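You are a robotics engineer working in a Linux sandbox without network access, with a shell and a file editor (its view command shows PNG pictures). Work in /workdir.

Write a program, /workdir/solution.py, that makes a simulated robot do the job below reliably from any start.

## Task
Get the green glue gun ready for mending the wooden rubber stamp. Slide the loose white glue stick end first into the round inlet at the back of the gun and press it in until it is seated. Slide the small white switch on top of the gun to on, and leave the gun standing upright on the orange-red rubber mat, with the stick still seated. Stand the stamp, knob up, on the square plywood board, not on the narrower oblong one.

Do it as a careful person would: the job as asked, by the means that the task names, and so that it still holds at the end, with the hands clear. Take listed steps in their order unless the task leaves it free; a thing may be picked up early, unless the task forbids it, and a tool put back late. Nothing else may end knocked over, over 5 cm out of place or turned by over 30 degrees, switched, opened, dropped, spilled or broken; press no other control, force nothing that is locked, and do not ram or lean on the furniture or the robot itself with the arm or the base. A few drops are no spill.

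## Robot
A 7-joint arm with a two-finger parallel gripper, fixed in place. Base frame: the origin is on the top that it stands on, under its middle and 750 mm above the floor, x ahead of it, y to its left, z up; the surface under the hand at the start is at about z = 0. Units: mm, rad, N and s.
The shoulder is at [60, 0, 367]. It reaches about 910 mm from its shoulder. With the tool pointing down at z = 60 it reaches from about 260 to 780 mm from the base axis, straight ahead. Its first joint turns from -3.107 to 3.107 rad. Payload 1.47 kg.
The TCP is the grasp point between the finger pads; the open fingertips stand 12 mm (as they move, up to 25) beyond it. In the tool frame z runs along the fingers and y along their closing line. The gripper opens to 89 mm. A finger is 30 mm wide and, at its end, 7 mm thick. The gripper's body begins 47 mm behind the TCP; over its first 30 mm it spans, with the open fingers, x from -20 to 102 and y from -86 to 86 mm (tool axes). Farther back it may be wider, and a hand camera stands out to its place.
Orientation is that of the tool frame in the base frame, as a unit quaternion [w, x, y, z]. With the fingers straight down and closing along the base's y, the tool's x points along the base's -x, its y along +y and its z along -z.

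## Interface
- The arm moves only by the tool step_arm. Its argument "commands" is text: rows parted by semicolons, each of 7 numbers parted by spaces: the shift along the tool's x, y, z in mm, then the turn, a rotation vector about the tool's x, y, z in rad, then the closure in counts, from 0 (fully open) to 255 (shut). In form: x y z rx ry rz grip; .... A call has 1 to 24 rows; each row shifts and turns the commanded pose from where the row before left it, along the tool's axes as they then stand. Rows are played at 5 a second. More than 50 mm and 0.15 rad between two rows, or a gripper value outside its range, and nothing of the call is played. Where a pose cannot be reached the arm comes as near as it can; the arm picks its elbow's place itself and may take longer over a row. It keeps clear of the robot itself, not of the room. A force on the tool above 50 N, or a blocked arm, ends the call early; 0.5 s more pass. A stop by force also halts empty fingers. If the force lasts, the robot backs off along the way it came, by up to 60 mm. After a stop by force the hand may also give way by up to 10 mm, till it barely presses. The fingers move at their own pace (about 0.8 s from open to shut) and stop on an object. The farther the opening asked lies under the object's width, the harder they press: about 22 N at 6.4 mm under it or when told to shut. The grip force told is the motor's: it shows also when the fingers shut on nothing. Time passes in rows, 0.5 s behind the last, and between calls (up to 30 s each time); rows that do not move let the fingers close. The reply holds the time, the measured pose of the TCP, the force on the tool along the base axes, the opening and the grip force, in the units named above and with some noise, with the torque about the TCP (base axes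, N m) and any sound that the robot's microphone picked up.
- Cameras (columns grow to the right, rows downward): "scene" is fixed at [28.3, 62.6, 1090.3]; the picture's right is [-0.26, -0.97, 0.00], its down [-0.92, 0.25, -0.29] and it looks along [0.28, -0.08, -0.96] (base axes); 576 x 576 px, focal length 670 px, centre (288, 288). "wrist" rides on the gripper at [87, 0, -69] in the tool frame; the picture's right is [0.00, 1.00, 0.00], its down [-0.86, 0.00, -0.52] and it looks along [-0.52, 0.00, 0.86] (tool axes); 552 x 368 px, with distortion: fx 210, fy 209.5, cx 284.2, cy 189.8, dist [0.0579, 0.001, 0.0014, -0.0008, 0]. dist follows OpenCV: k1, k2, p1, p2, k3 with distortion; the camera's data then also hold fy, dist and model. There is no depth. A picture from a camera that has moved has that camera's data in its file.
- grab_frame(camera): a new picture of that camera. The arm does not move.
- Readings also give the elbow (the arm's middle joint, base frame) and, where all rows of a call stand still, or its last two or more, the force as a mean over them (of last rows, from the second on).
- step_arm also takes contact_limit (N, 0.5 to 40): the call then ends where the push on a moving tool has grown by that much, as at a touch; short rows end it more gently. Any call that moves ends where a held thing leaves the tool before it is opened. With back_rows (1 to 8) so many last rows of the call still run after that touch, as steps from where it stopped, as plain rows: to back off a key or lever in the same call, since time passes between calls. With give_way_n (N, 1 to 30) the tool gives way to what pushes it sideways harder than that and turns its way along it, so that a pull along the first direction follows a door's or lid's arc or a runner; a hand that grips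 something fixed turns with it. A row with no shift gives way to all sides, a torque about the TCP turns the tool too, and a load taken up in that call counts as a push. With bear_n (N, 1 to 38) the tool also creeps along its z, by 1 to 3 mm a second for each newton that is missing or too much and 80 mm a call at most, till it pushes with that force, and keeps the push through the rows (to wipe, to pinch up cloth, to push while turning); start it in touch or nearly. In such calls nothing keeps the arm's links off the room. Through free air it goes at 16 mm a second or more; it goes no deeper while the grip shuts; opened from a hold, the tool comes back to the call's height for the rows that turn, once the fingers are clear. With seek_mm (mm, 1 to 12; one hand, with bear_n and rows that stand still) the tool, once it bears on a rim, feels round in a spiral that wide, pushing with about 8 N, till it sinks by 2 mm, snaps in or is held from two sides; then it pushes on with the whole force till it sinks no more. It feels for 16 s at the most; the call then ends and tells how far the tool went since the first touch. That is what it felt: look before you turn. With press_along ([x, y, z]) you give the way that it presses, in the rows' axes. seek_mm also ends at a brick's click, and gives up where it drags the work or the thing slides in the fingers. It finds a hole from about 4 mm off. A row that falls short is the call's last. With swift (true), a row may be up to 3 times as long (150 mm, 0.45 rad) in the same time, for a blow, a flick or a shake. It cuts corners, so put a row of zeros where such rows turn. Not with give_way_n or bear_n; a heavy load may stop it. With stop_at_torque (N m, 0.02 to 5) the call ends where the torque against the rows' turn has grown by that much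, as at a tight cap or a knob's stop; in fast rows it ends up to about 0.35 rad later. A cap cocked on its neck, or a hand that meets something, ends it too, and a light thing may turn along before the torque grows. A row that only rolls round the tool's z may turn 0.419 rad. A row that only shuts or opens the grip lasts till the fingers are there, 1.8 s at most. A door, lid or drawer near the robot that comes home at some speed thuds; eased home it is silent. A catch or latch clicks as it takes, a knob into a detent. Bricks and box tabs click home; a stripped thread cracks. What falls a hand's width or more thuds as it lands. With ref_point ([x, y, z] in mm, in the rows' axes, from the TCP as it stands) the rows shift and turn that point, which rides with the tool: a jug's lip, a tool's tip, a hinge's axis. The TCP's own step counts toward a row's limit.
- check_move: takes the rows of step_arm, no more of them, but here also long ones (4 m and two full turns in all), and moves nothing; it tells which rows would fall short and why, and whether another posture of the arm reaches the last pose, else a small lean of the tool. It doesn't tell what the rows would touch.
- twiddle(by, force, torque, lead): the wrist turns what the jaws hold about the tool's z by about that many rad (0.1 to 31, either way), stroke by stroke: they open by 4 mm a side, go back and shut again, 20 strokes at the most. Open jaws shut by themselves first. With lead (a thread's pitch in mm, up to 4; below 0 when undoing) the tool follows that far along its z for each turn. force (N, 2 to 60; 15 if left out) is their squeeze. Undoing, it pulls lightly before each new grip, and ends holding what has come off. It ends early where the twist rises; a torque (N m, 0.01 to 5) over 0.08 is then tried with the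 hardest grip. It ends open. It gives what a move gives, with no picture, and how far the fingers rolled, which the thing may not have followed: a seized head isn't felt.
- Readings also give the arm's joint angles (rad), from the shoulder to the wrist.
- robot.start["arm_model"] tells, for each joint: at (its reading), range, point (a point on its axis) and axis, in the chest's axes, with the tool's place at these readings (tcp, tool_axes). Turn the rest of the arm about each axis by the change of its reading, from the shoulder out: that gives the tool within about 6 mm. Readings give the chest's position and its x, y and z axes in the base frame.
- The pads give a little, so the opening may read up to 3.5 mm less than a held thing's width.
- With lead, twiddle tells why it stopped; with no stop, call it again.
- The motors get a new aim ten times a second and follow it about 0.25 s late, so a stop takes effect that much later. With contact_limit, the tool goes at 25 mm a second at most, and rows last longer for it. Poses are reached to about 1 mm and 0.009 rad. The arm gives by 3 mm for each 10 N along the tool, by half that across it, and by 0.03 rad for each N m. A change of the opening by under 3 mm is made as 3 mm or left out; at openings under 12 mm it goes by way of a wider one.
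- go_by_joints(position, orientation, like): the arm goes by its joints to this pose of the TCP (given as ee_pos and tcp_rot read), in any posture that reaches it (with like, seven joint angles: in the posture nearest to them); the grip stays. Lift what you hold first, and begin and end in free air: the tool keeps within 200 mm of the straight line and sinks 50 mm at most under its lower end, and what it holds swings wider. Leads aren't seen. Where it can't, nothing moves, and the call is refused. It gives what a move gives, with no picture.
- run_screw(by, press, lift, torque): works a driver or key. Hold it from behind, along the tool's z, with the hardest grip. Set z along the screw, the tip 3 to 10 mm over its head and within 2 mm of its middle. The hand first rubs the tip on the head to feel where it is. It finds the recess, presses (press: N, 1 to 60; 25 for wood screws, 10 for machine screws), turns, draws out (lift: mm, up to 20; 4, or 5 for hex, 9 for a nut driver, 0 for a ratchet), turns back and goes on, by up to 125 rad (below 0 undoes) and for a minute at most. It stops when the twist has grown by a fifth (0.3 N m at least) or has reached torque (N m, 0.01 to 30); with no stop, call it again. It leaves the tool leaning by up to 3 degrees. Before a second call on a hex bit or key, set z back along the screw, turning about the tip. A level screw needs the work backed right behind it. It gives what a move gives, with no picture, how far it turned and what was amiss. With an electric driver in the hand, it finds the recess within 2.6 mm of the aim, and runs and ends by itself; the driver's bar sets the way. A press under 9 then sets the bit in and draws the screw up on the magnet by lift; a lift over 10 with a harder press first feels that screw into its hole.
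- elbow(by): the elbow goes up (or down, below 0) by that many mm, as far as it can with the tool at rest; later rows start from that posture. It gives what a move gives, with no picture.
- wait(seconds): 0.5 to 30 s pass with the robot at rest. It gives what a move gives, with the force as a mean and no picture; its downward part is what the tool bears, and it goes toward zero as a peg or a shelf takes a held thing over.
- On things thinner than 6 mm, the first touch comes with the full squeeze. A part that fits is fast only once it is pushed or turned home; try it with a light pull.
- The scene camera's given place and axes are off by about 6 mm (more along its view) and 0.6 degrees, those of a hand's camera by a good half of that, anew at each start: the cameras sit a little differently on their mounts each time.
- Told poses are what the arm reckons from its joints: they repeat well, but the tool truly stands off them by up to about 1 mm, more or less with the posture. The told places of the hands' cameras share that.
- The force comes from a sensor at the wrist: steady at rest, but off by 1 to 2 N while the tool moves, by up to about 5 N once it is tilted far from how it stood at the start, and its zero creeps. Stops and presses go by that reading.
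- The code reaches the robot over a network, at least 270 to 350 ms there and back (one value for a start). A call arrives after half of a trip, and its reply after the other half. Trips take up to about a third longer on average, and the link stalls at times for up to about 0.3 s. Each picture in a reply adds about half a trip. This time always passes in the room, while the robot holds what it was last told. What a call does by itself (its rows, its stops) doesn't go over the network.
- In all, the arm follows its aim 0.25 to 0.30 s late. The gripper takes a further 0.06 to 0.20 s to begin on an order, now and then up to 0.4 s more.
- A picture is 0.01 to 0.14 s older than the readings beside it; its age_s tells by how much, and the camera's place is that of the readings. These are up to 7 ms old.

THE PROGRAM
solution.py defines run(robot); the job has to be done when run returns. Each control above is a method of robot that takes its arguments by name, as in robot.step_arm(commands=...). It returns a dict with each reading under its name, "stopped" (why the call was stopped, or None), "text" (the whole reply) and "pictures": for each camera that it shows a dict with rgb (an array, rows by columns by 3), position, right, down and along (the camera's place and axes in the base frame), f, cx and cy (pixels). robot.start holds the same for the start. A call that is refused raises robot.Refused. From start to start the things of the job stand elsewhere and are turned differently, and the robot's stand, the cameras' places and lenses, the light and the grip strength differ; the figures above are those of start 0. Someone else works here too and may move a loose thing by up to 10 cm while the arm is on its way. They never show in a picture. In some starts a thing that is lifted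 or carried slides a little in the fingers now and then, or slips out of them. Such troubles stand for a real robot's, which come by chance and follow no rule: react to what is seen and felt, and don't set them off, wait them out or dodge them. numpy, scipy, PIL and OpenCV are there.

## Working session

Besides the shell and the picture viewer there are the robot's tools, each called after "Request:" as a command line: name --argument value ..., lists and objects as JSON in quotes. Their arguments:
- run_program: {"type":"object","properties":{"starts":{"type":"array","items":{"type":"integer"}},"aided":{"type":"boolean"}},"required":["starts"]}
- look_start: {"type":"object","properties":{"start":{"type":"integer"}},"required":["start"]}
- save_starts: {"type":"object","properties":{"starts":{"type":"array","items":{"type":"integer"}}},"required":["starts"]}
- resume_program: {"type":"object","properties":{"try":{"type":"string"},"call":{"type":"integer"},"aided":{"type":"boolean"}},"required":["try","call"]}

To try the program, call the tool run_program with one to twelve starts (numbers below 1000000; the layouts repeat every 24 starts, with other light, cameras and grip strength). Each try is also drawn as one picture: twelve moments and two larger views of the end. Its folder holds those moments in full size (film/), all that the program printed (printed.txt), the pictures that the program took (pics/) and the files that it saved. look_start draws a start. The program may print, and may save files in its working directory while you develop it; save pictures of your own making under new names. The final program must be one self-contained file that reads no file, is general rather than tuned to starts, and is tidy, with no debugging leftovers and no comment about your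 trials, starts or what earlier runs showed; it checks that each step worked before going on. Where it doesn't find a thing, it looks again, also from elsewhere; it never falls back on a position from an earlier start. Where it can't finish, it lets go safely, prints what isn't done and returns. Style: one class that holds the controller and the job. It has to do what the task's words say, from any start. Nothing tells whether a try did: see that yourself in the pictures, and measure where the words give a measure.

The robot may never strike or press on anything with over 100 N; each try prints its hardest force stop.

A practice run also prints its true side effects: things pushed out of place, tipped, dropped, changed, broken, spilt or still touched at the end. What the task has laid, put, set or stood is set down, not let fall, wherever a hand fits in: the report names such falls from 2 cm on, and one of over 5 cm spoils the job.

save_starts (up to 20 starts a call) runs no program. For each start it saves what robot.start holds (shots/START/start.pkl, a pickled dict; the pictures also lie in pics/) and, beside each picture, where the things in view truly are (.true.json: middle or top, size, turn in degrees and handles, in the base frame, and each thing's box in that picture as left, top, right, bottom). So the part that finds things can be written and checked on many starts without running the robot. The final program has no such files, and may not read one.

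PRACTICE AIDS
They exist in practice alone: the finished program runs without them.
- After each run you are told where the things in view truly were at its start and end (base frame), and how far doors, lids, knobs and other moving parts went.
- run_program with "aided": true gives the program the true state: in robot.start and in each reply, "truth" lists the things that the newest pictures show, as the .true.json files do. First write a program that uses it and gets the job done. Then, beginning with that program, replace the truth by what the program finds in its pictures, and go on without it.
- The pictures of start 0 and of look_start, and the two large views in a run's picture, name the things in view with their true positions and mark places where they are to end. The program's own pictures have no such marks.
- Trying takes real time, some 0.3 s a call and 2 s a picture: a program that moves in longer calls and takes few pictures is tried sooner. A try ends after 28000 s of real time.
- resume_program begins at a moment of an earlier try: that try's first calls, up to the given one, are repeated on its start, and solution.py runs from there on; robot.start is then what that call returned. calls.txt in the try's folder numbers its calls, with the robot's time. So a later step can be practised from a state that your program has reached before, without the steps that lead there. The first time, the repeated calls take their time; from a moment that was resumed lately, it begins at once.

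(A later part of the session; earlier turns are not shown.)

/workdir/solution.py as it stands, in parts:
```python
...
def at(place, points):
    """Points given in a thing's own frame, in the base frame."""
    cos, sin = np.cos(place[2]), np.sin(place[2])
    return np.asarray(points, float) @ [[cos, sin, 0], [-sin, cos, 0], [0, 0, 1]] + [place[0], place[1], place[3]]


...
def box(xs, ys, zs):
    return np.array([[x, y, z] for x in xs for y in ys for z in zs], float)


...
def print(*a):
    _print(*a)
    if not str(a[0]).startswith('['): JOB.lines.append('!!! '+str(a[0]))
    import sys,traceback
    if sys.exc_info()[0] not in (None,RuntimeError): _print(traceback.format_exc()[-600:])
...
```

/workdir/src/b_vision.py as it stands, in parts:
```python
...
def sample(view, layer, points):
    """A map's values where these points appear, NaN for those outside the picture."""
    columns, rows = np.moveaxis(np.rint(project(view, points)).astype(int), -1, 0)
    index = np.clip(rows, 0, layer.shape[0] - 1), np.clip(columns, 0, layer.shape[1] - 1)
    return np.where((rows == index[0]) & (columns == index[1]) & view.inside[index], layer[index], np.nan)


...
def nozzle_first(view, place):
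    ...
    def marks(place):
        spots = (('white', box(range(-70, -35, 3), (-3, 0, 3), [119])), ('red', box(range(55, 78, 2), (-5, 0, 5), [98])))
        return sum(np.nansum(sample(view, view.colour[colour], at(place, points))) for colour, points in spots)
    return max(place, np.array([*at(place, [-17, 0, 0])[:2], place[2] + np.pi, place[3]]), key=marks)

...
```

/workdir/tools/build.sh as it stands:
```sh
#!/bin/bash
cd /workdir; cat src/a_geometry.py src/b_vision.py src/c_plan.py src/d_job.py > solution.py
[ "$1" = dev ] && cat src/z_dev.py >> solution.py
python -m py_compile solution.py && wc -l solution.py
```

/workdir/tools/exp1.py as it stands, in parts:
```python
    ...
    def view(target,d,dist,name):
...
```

View /workdir/runs/037_start12/film.png

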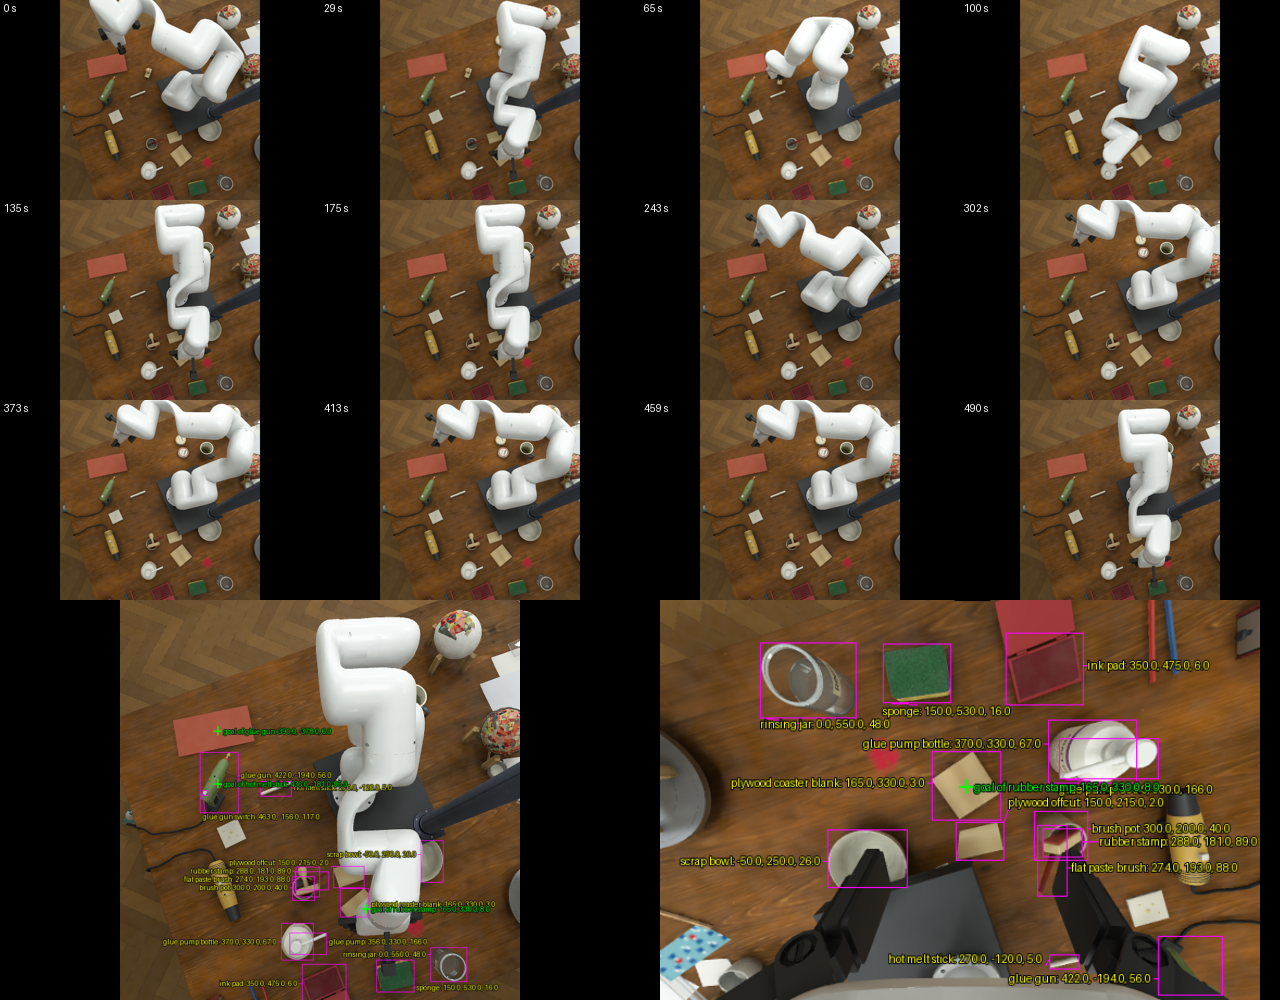

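```bash
cd /workdir; tools/build.sh; awk 'length>120{print FILENAME": "FNR": "length}' src/[a-d]_*.py; python3 - <<'EOF'
import ast,re
src=open('/workdir/solution.py').read(); t=ast.parse(src)
# unused locals / globals / methods
for f in ast.walk(t):
    if isinstance(f,ast.FunctionDef):
        st={n.id for n in ast.walk(f) if isinstance(n,ast.Name) and isinstance(n.ctx,ast.Store)}|{a.arg for a in f.args.args}
        ld={n.id for n in ast.walk(f) if isinstance(n,ast.Name) and isinstance(n.ctx,ast.Load)}
        u=st-ld-{'_','self'}
        if u: print('unused in',f.name,u)
        if len(re.findall(r'\b'+f.name+r'\b',src))<2: print('unused def',f.name)
for n in t.body:
    if isinstance(n,ast.Assign):
        for m in ast.walk(n.targets[0]):
            if isinstance(m,ast.Name) and len(re.findall(r'\b'+m.id+r'\b',src))<2: print('unused global',m.id)
for a in set(re.findall(r'self\.(\w+)',src)):
    if len(re.findall(r'\b'+a+r'\b',src))<2: print('attr',a)
for c in re.findall(r"^        '([a-z ]+)': ",src,re.M): print(c,src.count(f"'{c}'"))
EOF
grep -n '#' solution.py | cut -c1-170; grep -n "open(\|pickle\|truth\|print" solution.py
```

```text
1185 solution.py
src/b_vision.py: 178: 121
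unused def __init__
pale 2
raised 3
white 7
plain 3
bright 2
wood 2
green 9
red 4
crimson 2
dark 11
17:RISE = np.array([0., 0., 0., 1.])   # upwards, for a place
90:# The things, each as convex parts in its own frame. The gun's x points to its nozzle.
259:    return quality + .35 * (name == 'stamp top'), place    # light and shade never fit as neatly as a colour
369:    beam = np.array([[*at(gun, [-90, 0, 0])[:2], gun[2] + np.pi, 0, 0]])   # x, y, direction, winding, score
392:# What takes up room: the robot's own stand and column, and the things as bodies.
544:CRUISE = 230.          # height of the TCP at which the empty hand clears everything on the table
545:FINGERTIP = 25.        # how far the nearly shut fingers reach beyond the TCP
546:FINGER_EDGE = 15.      # half a finger's width
547:STICK_TIP = 65.        # how far the held stick reaches out from the TCP, towards the camera
548:KNOB_Z = 62.           # where the stamp's knob is widest
549:LEVELLING = 12.        # a push (N) that levels a thing which has tilted in the fingers
569:        self.aim = self.pose                  # the pose last commanded, from which rows count
571:        self.offset = np.zeros(3)             # the hand camera's shift on its mount
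573:        self.places = {}                      # where each thing was last seen
574:        self.posture = 'stamp'                # the shape that fitted the stamp last
575:        self.decoys = []                      # look-alikes, as (name, place)
577:        self.held = None                      # the thing in the hand, with what was read at the grasp
578:        self.pressed = False                  # whether the stick has just been pushed home
579:        self.seated_length = 0                # how far it stood out after that
580:        self.viewpoints = cycle(((-30, 25), (-30, -25), (-55, 0)))   # places over the gun to look from
584:    # Moving
683:    # Looking
801:    # Gripping and carrying
890:    # The glue stick
987:    # The switch
1013:    # The gun
1071:                step = PLACE    # a gun that was set down on the way may stand askew, which spoils the measures
1081:    # The stamp
1146:    # The whole job
443:def footprint(part):
453:        heights[footprint(at(places[name], 1.2 * SHAPES[name][0]))] = 0
456:        heights = np.maximum(heights, footprint(part) * np.float32(part[:, 2].max()))
1169:                print(f'Setback: {trouble}.')
1181:        print(f"Not done: {', '.join(undone)}." if undone else 'The job is done.')
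```

```bash
cd /workdir; python3 - <<'EOF'
p='src/b_vision.py'
s=open(p).read()
s=s.replace("""        spots = (('white', box(range(-70, -35, 3), (-3, 0, 3), [119])), ('red', box(range(55, 78, 2), (-5, 0, 5), [98])))
        return sum(np.nansum(sample(view, view.colour[colour], at(place, points))) for colour, points in spots)
""","""        spots = {'white': box(range(-70, -35, 3), (-3, 0, 3), [119]), 'red': box(range(55, 78, 2), (-5, 0, 5), [98])}
        return sum(np.nansum(sample(view, view.colour[colour], at(place, spots[colour]))) for colour in spots)
""")
open(p,'w').write(s)
EOF
tools/build.sh; awk 'length>120' solution.py; cp solution.py tmp/solution_v1.py
```

```text
1185 solution.py
```

Request:
run_program --starts '[100,101,102,103,104,105,106,107,108,109,110,111]' --aided false

```text
start 100: the program ran to its end; ended at 322 s after 238 calls; force stops 0; side effects: none; picture: runs/038_start100/film.png
truly, at the start (base frame, mm): hot melt stick middle [318.0, 78.0, 5.0], turned -135.0 degrees; glue gun inlet top [431.0, -173.0, 95.0], turned -166.0 degrees; glue gun switch middle [397.0, -185.0, 117.0], slid to 0.0 (shut 0.0, open 9.0); rubber stamp middle [194.0, 148.0, 38.0], turned -145.0 degrees; plywood coaster blank middle [198.0, 325.0, 3.0], turned 9.0 degrees; glue gun middle [448.0, -166.0, 56.0], turned 19.0 degrees; iron rest top [156.0, -227.0, 6.0], turned 122.0 degrees; dryer switch middle [647.0, 53.0, 58.0], slid to 0.0 (shut 0.0, open 9.0)
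truly, at the end (base frame, mm): hot melt stick middle [225.0, -213.0, 100.0], turned 96.0 degrees; glue gun inlet top [175.0, -217.0, 101.0], turned 47.0 degrees; glue gun switch middle [202.0, -215.0, 123.0], slid to 9.0 (shut 0.0, open 9.0); rubber stamp middle [198.0, 326.0, 43.0], turned -126.0 degrees; plywood coaster blank middle [198.0, 325.0, 3.0], turned 9.0 degrees; glue gun middle [156.0, -219.0, 62.0], turned -176.0 degrees; iron rest top [156.0, -227.0, 6.0], turned 122.0 degrees; silicone iron rest middle [156.0, -227.0, 3.0], turned 122.0 degrees
truly, parts that move: glue gun switch slides from 0 (shut) to 9 (open) mm: 0 at the start, 0 to 9 on the way, 9 at the end; dryer switch slides from 0 (shut) to 9 (open) mm: 0 at the start, 0 to 0 on the way, 0 at the end; glue gun trigger slides from 0 (shut) to 13 (open) mm: -0 at the start, -0 to -0 on the way, -0 at the end
The job is done.

start 101: the program ran to its end; ended at 446 s after 307 calls; force stops 0; side effects: none; picture: runs/038_start101/film.png
truly, at the start (base frame, mm): hot melt stick middle [177.0, -205.0, 5.0], turned -135.0 degrees; glue gun inlet top [242.0, -386.0, 95.0], turned 137.0 degrees; glue gun switch middle [215.0, -411.0, 117.0], slid to 0.0 (shut 0.0, open 9.0); rubber stamp middle [235.0, 20.0, 38.0], turned 129.0 degrees; plywood coaster blank middle [268.0, -81.0, 3.0], turned -146.0 degrees; glue gun middle [255.0, -373.0, 56.0], turned 42.0 degrees; iron rest top [54.0, -330.0, 6.0], turned -22.0 degrees; glue pump middle [556.0, 52.0, 166.0], slid to -0.0 (shut 0.0, open 13.0); flat paste brush middle [406.0, 18.0, 87.0], turned 45.0 degrees; brush pot middle [424.0, 0.0, 40.0], turned 45.0 degrees
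truly, at the end (base frame, mm): hot melt stick middle [34.0, -394.0, 100.0], turned -19.0 degrees; glue gun inlet top [50.0, -346.0, 101.0], turned -73.0 degrees; glue gun switch middle [41.0, -372.0, 123.0], slid to 9.0 (shut 0.0, open 9.0); rubber stamp middle [269.0, -81.0, 43.0], turned 101.0 degrees; plywood coaster blank middle [268.0, -81.0, 3.0], turned -146.0 degrees; glue gun middle [55.0, -328.0, 62.0], turned 71.0 degrees; silicone iron rest middle [54.0, -330.0, 3.0], turned -22.0 degrees
truly, parts that move: glue gun switch slides from 0 (shut) to 9 (open) mm: 0 at the start, 0 to 9 on the way, 9 at the end; glue pump slides from 0 (shut) to 13 (open) mm: -0 at the start, -0 to -0 on the way, -0 at the end; glue gun trigger slides from 0 (shut) to 13 (open) mm: -0 at the start, -0 to -0 on the way, -0 at the end; dryer switch slides from 0 (shut) to 9 (open) mm: 0 at the start, 0 to 0 on the way, 0 at the end
Setback: the stick does not enter the inlet.
The job is done.

start 102: the program ran to its end; ended at 327 s after 222 calls; force stops 0; side effects: none; picture: runs/038_start102/film.png
truly, at the start (base frame, mm): hot melt stick middle [177.0, -205.0, 5.0], turned -135.0 degrees; glue gun inlet top [276.0, -434.0, 95.0], turned -137.0 degrees; glue gun switch middle [251.0, -461.0, 117.0], slid to 0.0 (shut 0.0, open 9.0); rubber stamp middle [318.0, 31.0, 38.0], turned 95.0 degrees; plywood coaster blank middle [488.0, -96.0, 3.0], turned -81.0 degrees; glue gun middle [288.0, -420.0, 56.0], turned 47.0 degrees; iron rest top [-12.0, -470.0, 6.0], turned -18.0 degrees; dryer switch middle [506.0, -230.0, 58.0], slid to 0.0 (shut 0.0, open 9.0); glue drip tile middle [362.0, -274.0, 3.0], turned 49.0 degrees; craft dryer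 middle [523.0, -212.0, 27.0], turned 45.0 degrees
truly, at the end (base frame, mm): hot melt stick middle [-4.0, -540.0, 100.0], turned 2.0 degrees; glue gun inlet top [-7.0, -490.0, 101.0], turned 132.0 degrees; glue gun switch middle [-6.0, -517.0, 123.0], slid to 9.0 (shut 0.0, open 9.0); rubber stamp middle [490.0, -95.0, 43.0], turned 76.0 degrees; plywood coaster blank middle [488.0, -96.0, 3.0], turned -81.0 degrees; glue gun middle [-8.0, -471.0, 62.0], turned 92.0 degrees; silicone iron rest middle [-12.0, -470.0, 3.0], turned -18.0 degrees
truly, parts that move: glue gun switch slides from 0 (shut) to 9 (open) mm: 0 at the start, 0 to 9 on the way, 9 at the end; dryer switch slides from 0 (shut) to 9 (open) mm: 0 at the start, 0 to 0 on the way, 0 at the end; glue pump slides from 0 (shut) to 13 (open) mm: -0 at the start, -0 to -0 on the way, -0 at the end; shavings drawer slides from 0 (shut) to 50 (open) mm: 0 at the start, 0 to 0 on the way, 0 at the end; glue gun trigger slides from 0 (shut) to 13 (open) mm: -0 at the start, -0 to -0 on the way, -0 at the end
The job is done.

start 103: the program ran to its end; ended at 281 s after 209 calls; force stops 0; side effects: none; picture: runs/038_start103/film.png
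truly, at the start (base frame, mm): hot melt stick middle [270.0, -120.0, 5.0], turned -90.0 degrees; glue gun inlet top [539.0, -252.0, 95.0], turned 163.0 degrees; glue gun switch middle [504.0, -243.0, 117.0], slid to 0.0 (shut 0.0, open 9.0); rubber stamp middle [338.0, 15.0, 38.0], turned 111.0 degrees; plywood coaster blank middle [200.0, 24.0, 3.0], turned -118.0 degrees; glue gun middle [558.0, -256.0, 56.0], turned -15.0 degrees; iron rest top [235.0, -368.0, 6.0], turned -171.0 degrees; glue drip tile middle [450.0, -38.0, 3.0], turned 94.0 degrees; dryer switch middle [520.0, 95.0, 58.0], slid to 0.0 (shut 0.0, open 9.0); craft dryer middle [520.0, 120.0, 27.0], turned 90.0 degrees
truly, at the end (base frame, mm): hot melt stick middle [262.0, -432.0, 100.0], turned -156.0 degrees; glue gun inlet top [243.0, -385.0, 101.0], turned -24.0 degrees; glue gun switch middle [253.0, -410.0, 123.0], slid to 9.0 (shut 0.0, open 9.0); rubber stamp middle [201.0, 24.0, 43.0], turned 117.0 degrees; plywood coaster blank middle [200.0, 24.0, 3.0], turned -118.0 degrees; glue gun middle [235.0, -368.0, 62.0], turned 113.0 degrees; silicone iron rest middle [235.0, -368.0, 3.0], turned -171.0 degrees
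truly, parts that move: glue gun switch slides from 0 (shut) to 9 (open) mm: 0 at the start, 0 to 9 on the way, 9 at the end; dryer switch slides from 0 (shut) to 9 (open) mm: 0 at the start, 0 to 0 on the way, 0 at the end; glue gun trigger slides from 0 (shut) to 13 (open) mm: -0 at the start, -0 to -0 on the way, -0 at the end; glue pump slides from 0 (shut) to 13 (open) mm: -0 at the start, -0 to -0 on the way, -0 at the end; ink pad lid turns from 0 (shut) to 180 (open) degrees: 180 at the start, 180 to 180 on the way, 180 at the end
The job is done.

start 104: the program ran to its end; ended at 296 s after 207 calls; force stops 0; side effects: none; picture: runs/038_start104/film.png
truly, at the start (base frame, mm): hot melt stick middle [177.0, -205.0, 5.0], turned -135.0 degrees; glue gun inlet top [237.0, -491.0, 95.0], turned 143.0 degrees; glue gun switch middle [259.0, -519.0, 117.0], slid to 0.0 (shut 0.0, open 9.0); rubber stamp middle [269.0, -231.0, 38.0], turned -133.0 degrees; plywood coaster blank middle [279.0, -36.0, 3.0], turned -90.0 degrees; glue gun middle [224.0, -477.0, 56.0], turned 129.0 degrees; iron rest top [-6.0, -362.0, 6.0], turned 176.0 degrees; dryer switch middle [506.0, -230.0, 58.0], slid to 0.0 (shut 0.0, open 9.0); craft dryer middle [523.0, -212.0, 27.0], turned 45.0 degrees; glue pump middle [556.0, 52.0, 166.0], slid to -0.0 (shut 0.0, open 13.0); flat paste brush middle [406.0, 18.0, 87.0], turned 45.0 degrees; glue drip tile middle [362.0, -274.0, 3.0], turned 49.0 degrees; brush pot middle [424.0, 0.0, 40.0], turned 45.0 degrees; glue pump bottle middle [566.0, 42.0, 67.0], turned -135.0 degrees
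truly, at the end (base frame, mm): hot melt stick middle [-6.0, -431.0, 100.0], turned -4.0 degrees; glue gun inlet top [-4.0, -381.0, 101.0], turned -70.0 degrees; glue gun switch middle [-5.0, -408.0, 123.0], slid to 9.0 (shut 0.0, open 9.0); rubber stamp middle [278.0, -35.0, 43.0], turned -96.0 degrees; plywood coaster blank middle [279.0, -36.0, 3.0], turned -90.0 degrees; glue gun middle [-4.0, -362.0, 62.0], turned 88.0 degrees; silicone iron rest middle [-6.0, -362.0, 3.0], turned 176.0 degrees
truly, parts that move: glue gun switch slides from 0 (shut) to 9 (open) mm: 0 at the start, 0 to 9 on the way, 9 at the end; dryer switch slides from 0 (shut) to 9 (open) mm: 0 at the start, 0 to 0 on the way, 0 at the end; glue pump slides from 0 (shut) to 13 (open) mm: -0 at the start, -0 to -0 on the way, -0 at the end; glue gun trigger slides from 0 (shut) to 13 (open) mm: -0 at the start, -0 to -0 on the way, -0 at the end
The job is done.

start 105: the program ran to its end; ended at 334 s after 228 calls; force stops 0; side effects: none; picture: runs/038_start105/film.png
truly, at the start (base frame, mm): hot melt stick middle [270.0, -120.0, 5.0], turned -90.0 degrees; glue gun inlet top [409.0, -214.0, 95.0], turned -20.0 degrees; glue gun switch middle [443.0, -225.0, 117.0], slid to 0.0 (shut 0.0, open 9.0); rubber stamp middle [74.0, -223.0, 38.0], turned 151.0 degrees; plywood coaster blank middle [258.0, -8.0, 3.0], turned 12.0 degrees; glue gun middle [391.0, -209.0, 56.0], turned 163.0 degrees; iron rest top [332.0, -414.0, 6.0], turned 63.0 degrees; dryer switch middle [520.0, 95.0, 58.0], slid to 0.0 (shut 0.0, open 9.0); flat paste brush middle [274.0, 200.0, 87.0], turned 90.0 degrees; glue pump middle [356.0, 330.0, 166.0], slid to -0.0 (shut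 0.0, open 13.0); glue drip tile middle [450.0, -38.0, 3.0], turned 94.0 degrees; craft dryer middle [520.0, 120.0, 27.0], turned 90.0 degrees
truly, at the end (base frame, mm): hot melt stick middle [397.0, -439.0, 100.0], turned 70.0 degrees; glue gun inlet top [350.0, -420.0, 101.0], turned 16.0 degrees; glue gun switch middle [375.0, -430.0, 123.0], slid to 9.0 (shut 0.0, open 9.0); rubber stamp middle [259.0, -7.0, 43.0], turned -125.0 degrees; plywood coaster blank middle [258.0, -8.0, 3.0], turned 12.0 degrees; glue gun middle [333.0, -414.0, 62.0], turned 158.0 degrees; silicone iron rest middle [332.0, -414.0, 3.0], turned 63.0 degrees
truly, parts that move: glue gun switch slides from 0 (shut) to 9 (open) mm: 0 at the start, 0 to 9 on the way, 9 at the end; dryer switch slides from 0 (shut) to 9 (open) mm: 0 at the start, 0 to 0 on the way, 0 at the end; glue pump slides from 0 (shut) to 13 (open) mm: -0 at the start, -0 to -0 on the way, -0 at the end; glue gun trigger slides from 0 (shut) to 13 (open) mm: -0 at the start, -0 to -0 on the way, -0 at the end
The job is done.

start 106: the program ran to its end; ended at 352 s after 254 calls; force stops 0; side effects: none; picture: runs/038_start106/film.png
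truly, at the start (base frame, mm): hot melt stick middle [318.0, 78.0, 5.0], turned -135.0 degrees; glue gun inlet top [429.0, -96.0, 95.0], turned -76.0 degrees; glue gun switch middle [442.0, -130.0, 117.0], slid to 0.0 (shut 0.0, open 9.0); rubber stamp middle [187.0, 323.0, 38.0], turned 84.0 degrees; plywood coaster blank middle [436.0, 97.0, 3.0], turned 51.0 degrees; glue gun middle [422.0, -78.0, 56.0], turned 111.0 degrees; iron rest top [232.0, -204.0, 6.0], turned -134.0 degrees
truly, at the end (base frame, mm): hot melt stick middle [279.0, -250.0, 100.0], turned -133.0 degrees; glue gun inlet top [243.0, -215.0, 101.0], turned -47.0 degrees; glue gun switch middle [263.0, -233.0, 123.0], slid to 9.0 (shut 0.0, open 9.0); rubber stamp middle [437.0, 96.0, 43.0], turned 29.0 degrees; plywood coaster blank middle [436.0, 97.0, 3.0], turned 51.0 degrees; glue gun middle [229.0, -202.0, 62.0], turned 137.0 degrees; silicone iron rest middle [232.0, -204.0, 3.0], turned -134.0 degrees
truly, parts that move: glue gun switch slides from 0 (shut) to 9 (open) mm: 0 at the start, 0 to 9 on the way, 9 at the end; glue gun trigger slides from 0 (shut) to 13 (open) mm: -0 at the start, -0 to -0 on the way, -0 at the end; dryer switch slides from 0 (shut) to 9 (open) mm: 0 at the start, 0 to 0 on the way, 0 at the end
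Setback: the gun has slid in the fingers.
The job is done.

start 107: the program ran to its end; ended at 316 s after 240 calls; force stops 0; side effects: none; picture: runs/038_start107/film.png
truly, at the start (base frame, mm): hot melt stick middle [220.0, 280.0, 5.0], turned -90.0 degrees; glue gun inlet top [472.0, 190.0, 95.0], turned -175.0 degrees; glue gun switch middle [499.0, 166.0, 117.0], slid to 0.0 (shut 0.0, open 9.0); rubber stamp middle [232.0, 386.0, 38.0], turned -101.0 degrees; plywood coaster blank middle [72.0, 338.0, 3.0], turned -147.0 degrees; glue gun middle [458.0, 202.0, 56.0], turned 138.0 degrees; iron rest top [456.0, -41.0, 6.0], turned 55.0 degrees
truly, at the end (base frame, mm): hot melt stick middle [513.0, -79.0, 100.0], turned -126.0 degrees; glue gun inlet top [473.0, -50.0, 101.0], turned -160.0 degrees; glue gun switch middle [495.0, -65.0, 123.0], slid to 9.0 (shut 0.0, open 9.0); rubber stamp middle [72.0, 339.0, 43.0], turned -79.0 degrees; plywood coaster blank middle [72.0, 338.0, 3.0], turned -147.0 degrees; glue gun middle [457.0, -39.0, 62.0], turned 145.0 degrees; silicone iron rest middle [456.0, -41.0, 3.0], turned 55.0 degrees
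truly, parts that move: glue gun switch slides from 0 (shut) to 9 (open) mm: 0 at the start, 0 to 9 on the way, 9 at the end; dryer switch slides from 0 (shut) to 9 (open) mm: 0 at the start, 0 to 0 on the way, 0 at the end; glue gun trigger slides from 0 (shut) to 13 (open) mm: -0 at the start, -0 to -0 on the way, -0 at the end
The job is done.

start 108: the program ran to its end; ended at 419 s after 279 calls; force stops 0; side effects: none; picture: runs/038_start108/film.png
truly, at the start (base frame, mm): hot melt stick middle [270.0, -120.0, 5.0], turned -90.0 degrees; glue gun inlet top [436.0, -181.0, 95.0], turned 44.0 degrees; glue gun switch middle [463.0, -156.0, 117.0], slid to 0.0 (shut 0.0, open 9.0); rubber stamp middle [158.0, -224.0, 38.0], turned -131.0 degrees; plywood coaster blank middle [165.0, 330.0, 3.0], turned 106.0 degrees; glue gun middle [422.0, -194.0, 56.0], turned -138.0 degrees; iron rest top [390.0, -378.0, 6.0], turned -99.0 degrees; silicone iron rest middle [390.0, -378.0, 3.0], turned -99.0 degrees
truly, at the end (base frame, mm): hot melt stick middle [457.0, -385.0, 100.0], turned 84.0 degrees; glue gun inlet top [407.0, -380.0, 101.0], turned -50.0 degrees; glue gun switch middle [434.0, -382.0, 123.0], slid to 9.0 (shut 0.0, open 9.0); rubber stamp middle [162.0, 330.0, 43.0], turned 10.0 degrees; plywood coaster blank middle [165.0, 330.0, 3.0], turned 106.0 degrees; glue gun middle [388.0, -379.0, 62.0], turned 176.0 degrees; iron rest top [390.0, -378.0, 6.0], turned -99.0 degrees; glue gun trigger middle [400.0, -380.0, 62.0], slid to -0.0 (shut 0.0, open 13.0); silicone iron rest middle [390.0, -378.0, 3.0], turned -99.0 degrees; glue drip tile middle [450.0, -38.0, 3.0], turned 94.0 degrees
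truly, parts that move: glue gun switch slides from 0 (shut) to 9 (open) mm: 0 at the start, 0 to 9 on the way, 9 at the end; dryer switch slides from 0 (shut) to 9 (open) mm: 0 at the start, 0 to 0 on the way, 0 at the end; glue pump slides from 0 (shut) to 13 (open) mm: -0 at the start, -0 to -0 on the way, -0 at the end; glue gun trigger slides from 0 (shut) to 13 (open) mm: -0 at the start, -0 to -0 on the way, -0 at the end; ink pad lid turns from 0 (shut) to 180 (open) degrees: 180 at the start, 180 to 180 on the way, 180 at the end
Setback: the fingers have missed the stick.
The job is done.

start 109: the program ran to its end; ended at 425 s after 271 calls; force stops 0; side effects: none; picture: runs/038_start109/film.png
truly, at the start (base frame, mm): hot melt stick middle [247.0, 7.0, 5.0], turned -135.0 degrees; glue gun inlet top [379.0, -219.0, 95.0], turned 147.0 degrees; glue gun switch middle [415.0, -221.0, 117.0], slid to 0.0 (shut 0.0, open 9.0); rubber stamp middle [178.0, 98.0, 38.0], turned 143.0 degrees; plywood coaster blank middle [309.0, 57.0, 3.0], turned 28.0 degrees; glue gun middle [360.0, -219.0, 56.0], turned 178.0 degrees; iron rest top [99.0, -246.0, 6.0], turned -131.0 degrees; flat paste brush middle [477.0, 230.0, 87.0], turned 45.0 degrees; dryer switch middle [576.0, -18.0, 58.0], slid to 0.0 (shut 0.0, open 9.0); glue pump middle [627.0, 264.0, 166.0], slid to -0.0 (shut 0.0, open 13.0); glue drip tile middle [433.0, -62.0, 3.0], turned 49.0 degrees; brush pot middle [495.0, 212.0, 40.0], turned 45.0 degrees; craft dryer middle [594.0, 0.0, 27.0], turned 45.0 degrees; glue gun trigger middle [372.0, -219.0, 56.0], slid to -0.0 (shut 0.0, open 13.0)
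truly, at the end (base frame, mm): hot melt stick middle [154.0, -289.0, 100.0], turned -129.0 degrees; glue gun inlet top [115.0, -258.0, 101.0], turned -117.0 degrees; glue gun switch middle [136.0, -274.0, 123.0], slid to 9.0 (shut 0.0, open 9.0); rubber stamp middle [310.0, 59.0, 43.0], turned 116.0 degrees; plywood coaster blank middle [310.0, 58.0, 3.0], turned 28.0 degrees; glue gun middle [99.0, -247.0, 62.0], turned 143.0 degrees; iron rest top [99.0, -246.0, 6.0], turned -131.0 degrees; silicone iron rest middle [99.0, -246.0, 3.0], turned -131.0 degrees
truly, parts that move: glue gun switch slides from 0 (shut) to 9 (open) mm: 0 at the start, 0 to 9 on the way, 9 at the end; dryer switch slides from 0 (shut) to 9 (open) mm: 0 at the start, 0 to 0 on the way, 0 at the end; glue pump slides from 0 (shut) to 13 (open) mm: -0 at the start, -0 to -0 on the way, -0 at the end; glue gun trigger slides from 0 (shut) to 13 (open) mm: -0 at the start, -0 to -0 on the way, -0 at the end
Setback: the fingers met something on their way down to the stick.
Setback: the fingers met something on their way down to the stick.
Setback: the fingers met something on their way down to the stick.
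The job is done.

start 110: the program ran to its end; ended at 270 s after 200 calls; force stops 0; side effects: none; picture: runs/038_start110/film.png
truly, at the start (base frame, mm): hot melt stick middle [170.0, 280.0, 5.0], turned -90.0 degrees; glue gun inlet top [370.0, 199.0, 95.0], turned -75.0 degrees; glue gun switch middle [381.0, 164.0, 117.0], slid to 0.0 (shut 0.0, open 9.0); rubber stamp middle [194.0, 336.0, 38.0], turned -16.0 degrees; plywood coaster blank middle [174.0, 420.0, 3.0], turned 175.0 degrees; glue gun middle [364.0, 217.0, 56.0], turned 107.0 degrees; iron rest top [373.0, 1.0, 6.0], turned -112.0 degrees; glue drip tile middle [350.0, 362.0, 3.0], turned 94.0 degrees; dryer switch middle [420.0, 495.0, 58.0], slid to 0.0 (shut 0.0, open 9.0)
truly, at the end (base frame, mm): hot melt stick middle [436.0, -24.0, 100.0], turned 67.0 degrees; glue gun inlet top [389.0, -5.0, 101.0], turned -20.0 degrees; glue gun switch middle [414.0, -15.0, 123.0], slid to 9.0 (shut 0.0, open 9.0); rubber stamp middle [174.0, 420.0, 43.0], turned -10.0 degrees; plywood coaster blank middle [174.0, 420.0, 3.0], turned 175.0 degrees; glue gun middle [372.0, 2.0, 62.0], turned 158.0 degrees; silicone iron rest middle [373.0, 1.0, 3.0], turned -112.0 degrees
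truly, parts that move: glue gun switch slides from 0 (shut) to 9 (open) mm: 0 at the start, 0 to 9 on the way, 9 at the end; dryer switch slides from 0 (shut) to 9 (open) mm: 0 at the start, 0 to 0 on the way, 0 at the end; glue gun trigger slides from 0 (shut) to 13 (open) mm: -0 at the start, -0 to -0 on the way, -0 at the end
The job is done.

start 111: the program ran to its end; ended at 326 s after 218 calls; force stops 0; side effects: none; picture: runs/038_start111/film.png
truly, at the start (base frame, mm): hot melt stick middle [270.0, -120.0, 5.0], turned -90.0 degrees; glue gun inlet top [326.0, -229.0, 95.0], turned -18.0 degrees; glue gun switch middle [359.0, -245.0, 117.0], slid to 0.0 (shut 0.0, open 9.0); rubber stamp middle [59.0, -180.0, 38.0], turned -83.0 degrees; plywood coaster blank middle [309.0, 71.0, 3.0], turned -97.0 degrees; glue gun middle [309.0, -221.0, 56.0], turned 154.0 degrees; iron rest top [333.0, -414.0, 6.0], turned -77.0 degrees
truly, at the end (base frame, mm): hot melt stick middle [401.0, -399.0, 100.0], turned -77.0 degrees; glue gun inlet top [352.0, -410.0, 101.0], turned 24.0 degrees; glue gun switch middle [379.0, -404.0, 123.0], slid to 9.0 (shut 0.0, open 9.0); plywood coaster blank middle [309.0, 71.0, 3.0], turned -97.0 degrees; glue gun middle [334.0, -415.0, 62.0], turned -167.0 degrees; iron rest top [333.0, -414.0, 6.0], turned -77.0 degrees; silicone iron rest middle [333.0, -414.0, 3.0], turned -77.0 degrees; glue drip tile middle [450.0, -38.0, 3.0], turned 94.0 degrees
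truly, parts that move: glue gun switch slides from 0 (shut) to 9 (open) mm: 0 at the start, 0 to 9 on the way, 9 at the end; glue gun trigger slides from 0 (shut) to 13 (open) mm: -0 at the start, -0 to -0 on the way, -0 at the end; dryer switch slides from 0 (shut) to 9 (open) mm: 0 at the start, 0 to 0 on the way, 0 at the end; glue pump slides from 0 (shut) to 13 (open) mm: -0 at the start, -0 to -0 on the way, -0 at the end; ink pad lid turns from 0 (shut) to 180 (open) degrees: 180 at the start, 180 to 180 on the way, 180 at the end
The job is done.
```

View /workdir/runs/038_start111/film.png

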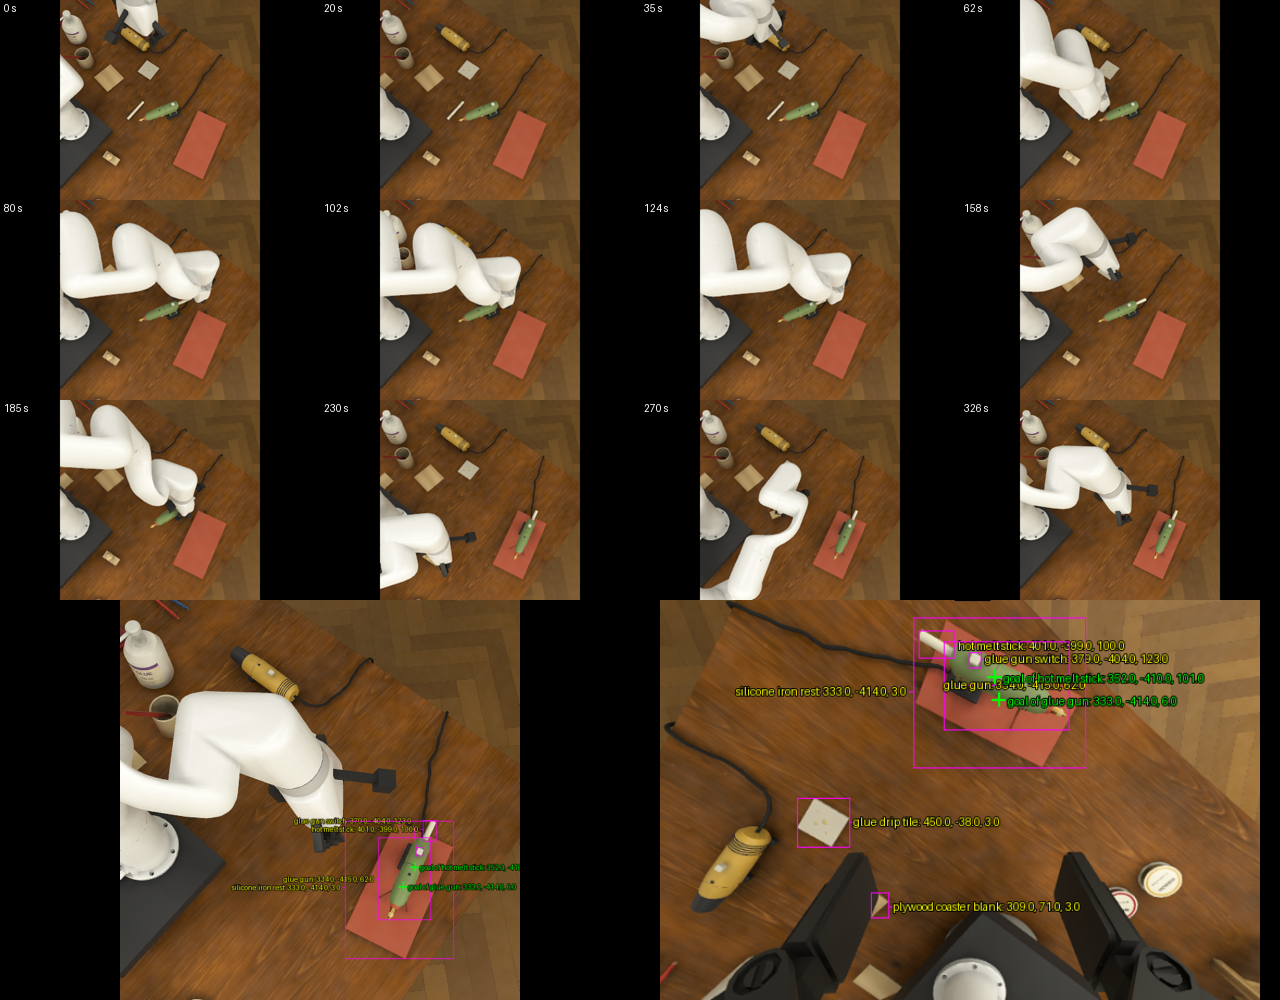

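```bash
cd /workdir; ls runs/038_start109/ runs/038_start109/pics | head -80; cut -c1-150 runs/038_start109/calls.txt | sed -n 25,110p
```

```text
runs/038_start109/:
calls.txt
film
film.png
pics
printed.txt
solution.py

runs/038_start109/pics:
000_scene.json
000_scene.png
000_wrist.json
000_wrist.png
006_wrist.json
006_wrist.png
007_scene.json
007_scene.png
010_wrist.json
010_wrist.png
014_wrist.json
014_wrist.png
017_wrist.json
017_wrist.png
021_wrist.json
021_wrist.png
024_wrist.json
024_wrist.png
025_scene.json
025_scene.png
031_wrist.json
031_wrist.png
036_wrist.json
036_wrist.png
042_wrist.json
042_wrist.png
056_wrist.json
056_wrist.png
060_wrist.json
060_wrist.png
066_wrist.json
066_wrist.png
080_wrist.json
080_wrist.png
084_wrist.json
084_wrist.png
090_wrist.json
090_wrist.png
103_wrist.json
103_wrist.png
107_wrist.json
107_wrist.png
113_wrist.json
113_wrist.png
120_wrist.json
120_wrist.png
125_wrist.json
125_wrist.png
128_wrist.json
128_wrist.png
130_wrist.json
130_wrist.png
134_wrist.json
134_wrist.png
136_wrist.json
136_wrist.png
144_wrist.json
144_wrist.png
157_wrist.json
157_wrist.png
171_wrist.json
171_wrist.png
175_wrist.json
175_wrist.png
179_wrist.json
179_wrist.png
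182_wrist.json
182_wrist.png
187_wrist.json
187_wrist.png
194_wrist.json
25 35.6 s step_arm
26 35.9 s grab_frame
27 36.5 s check_move
28 42.2 s step_arm
29 43.3 s step_arm
30 43.6 s grab_frame
31 44.2 s check_move
32 46.1 s step_arm
33 46.5 s check_move
34 52.0 s step_arm
35 52.3 s grab_frame
36 53.6 s step_arm
37 56.8 s step_arm
38 57.9 s step_arm
39 58.2 s check_move
40 60.9 s step_arm
41 63.9 s go_by_joints
42 64.3 s check_move
43 70.1 s step_arm
44 71.4 s step_arm
45 73.1 s step_arm
46 73.5 s grab_frame
47 74.1 s check_move
48 79.8 s step_arm
49 80.1 s grab_frame
50 80.7 s check_move
51 82.4 s step_arm
52 82.7 s check_move
53 88.0 s step_arm
54 88.4 s grab_frame
55 90.0 s step_arm
56 93.0 s step_arm
57 94.1 s step_arm
58 94.4 s check_move
59 96.9 s step_arm
60 100.4 s go_by_joints
61 100.7 s check_move
62 106.4 s step_arm
63 107.7 s step_arm
64 109.6 s step_arm
65 110.0 s grab_frame
66 110.6 s check_move
67 116.3 s step_arm
68 116.6 s grab_frame
69 117.2 s check_move
70 119.1 s step_arm
71 119.5 s check_move
72 124.5 s step_arm
73 124.9 s grab_frame
74 126.4 s step_arm
75 129.8 s step_arm
76 131.0 s step_arm
77 131.4 s check_move
78 133.9 s step_arm
79 137.3 s go_by_joints
80 137.6 s check_move
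81 143.3 s step_arm
82 144.6 s step_arm
83 146.3 s step_arm
84 146.7 s grab_frame
85 147.3 s check_move
86 153.0 s step_arm
87 153.3 s grab_frame
88 154.0 s check_move
89 155.9 s step_arm
90 156.2 s check_move
91 161.4 s step_arm
92 161.8 s grab_frame
93 163.7 s step_arm
94 166.6 s step_arm
95 167.9 s step_arm
96 169.4 s step_arm
97 171.1 s step_arm
98 171.4 s grab_frame
99 172.0 s check_move
100 177.9 s step_arm
101 182.8 s step_arm
102 183.2 s grab_frame
103 185.5 s step_arm
104 187.8 s step_arm
105 188.2 s grab_frame
106 189.7 s step_arm
107 190.0 s grab_frame
108 191.6 s step_arm
109 193.7 s step_arm
110 194.0 s grab_frame
```

```bash
cd /workdir; ls runs/038_start111/pics/*.png | tail -6; python3 - <<'EOF'
import cv2,glob,numpy as np
a=sorted(glob.glob('runs/038_start111/pics/*wrist.png'))[-3:-1]
b=[f'runs/038_start109/pics/{n}_wrist.png' for n in ('036','042','066','090','107','113')]
ims=[cv2.putText(cv2.imread(p),p[9:],(5,15),0,.5,(0,255,255),1) for p in a+b]
cv2.imwrite('tmp/f.png',np.vstack([np.hstack(ims[i:i+2]) for i in range(0,8,2)]))
EOF
```

```text
runs/038_start111/pics/228_wrist.png
runs/038_start111/pics/236_wrist.png
runs/038_start111/pics/239_wrist.png
runs/038_start111/pics/243_wrist.png
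runs/038_start111/pics/246_wrist.png
runs/038_start111/pics/251_wrist.png
```

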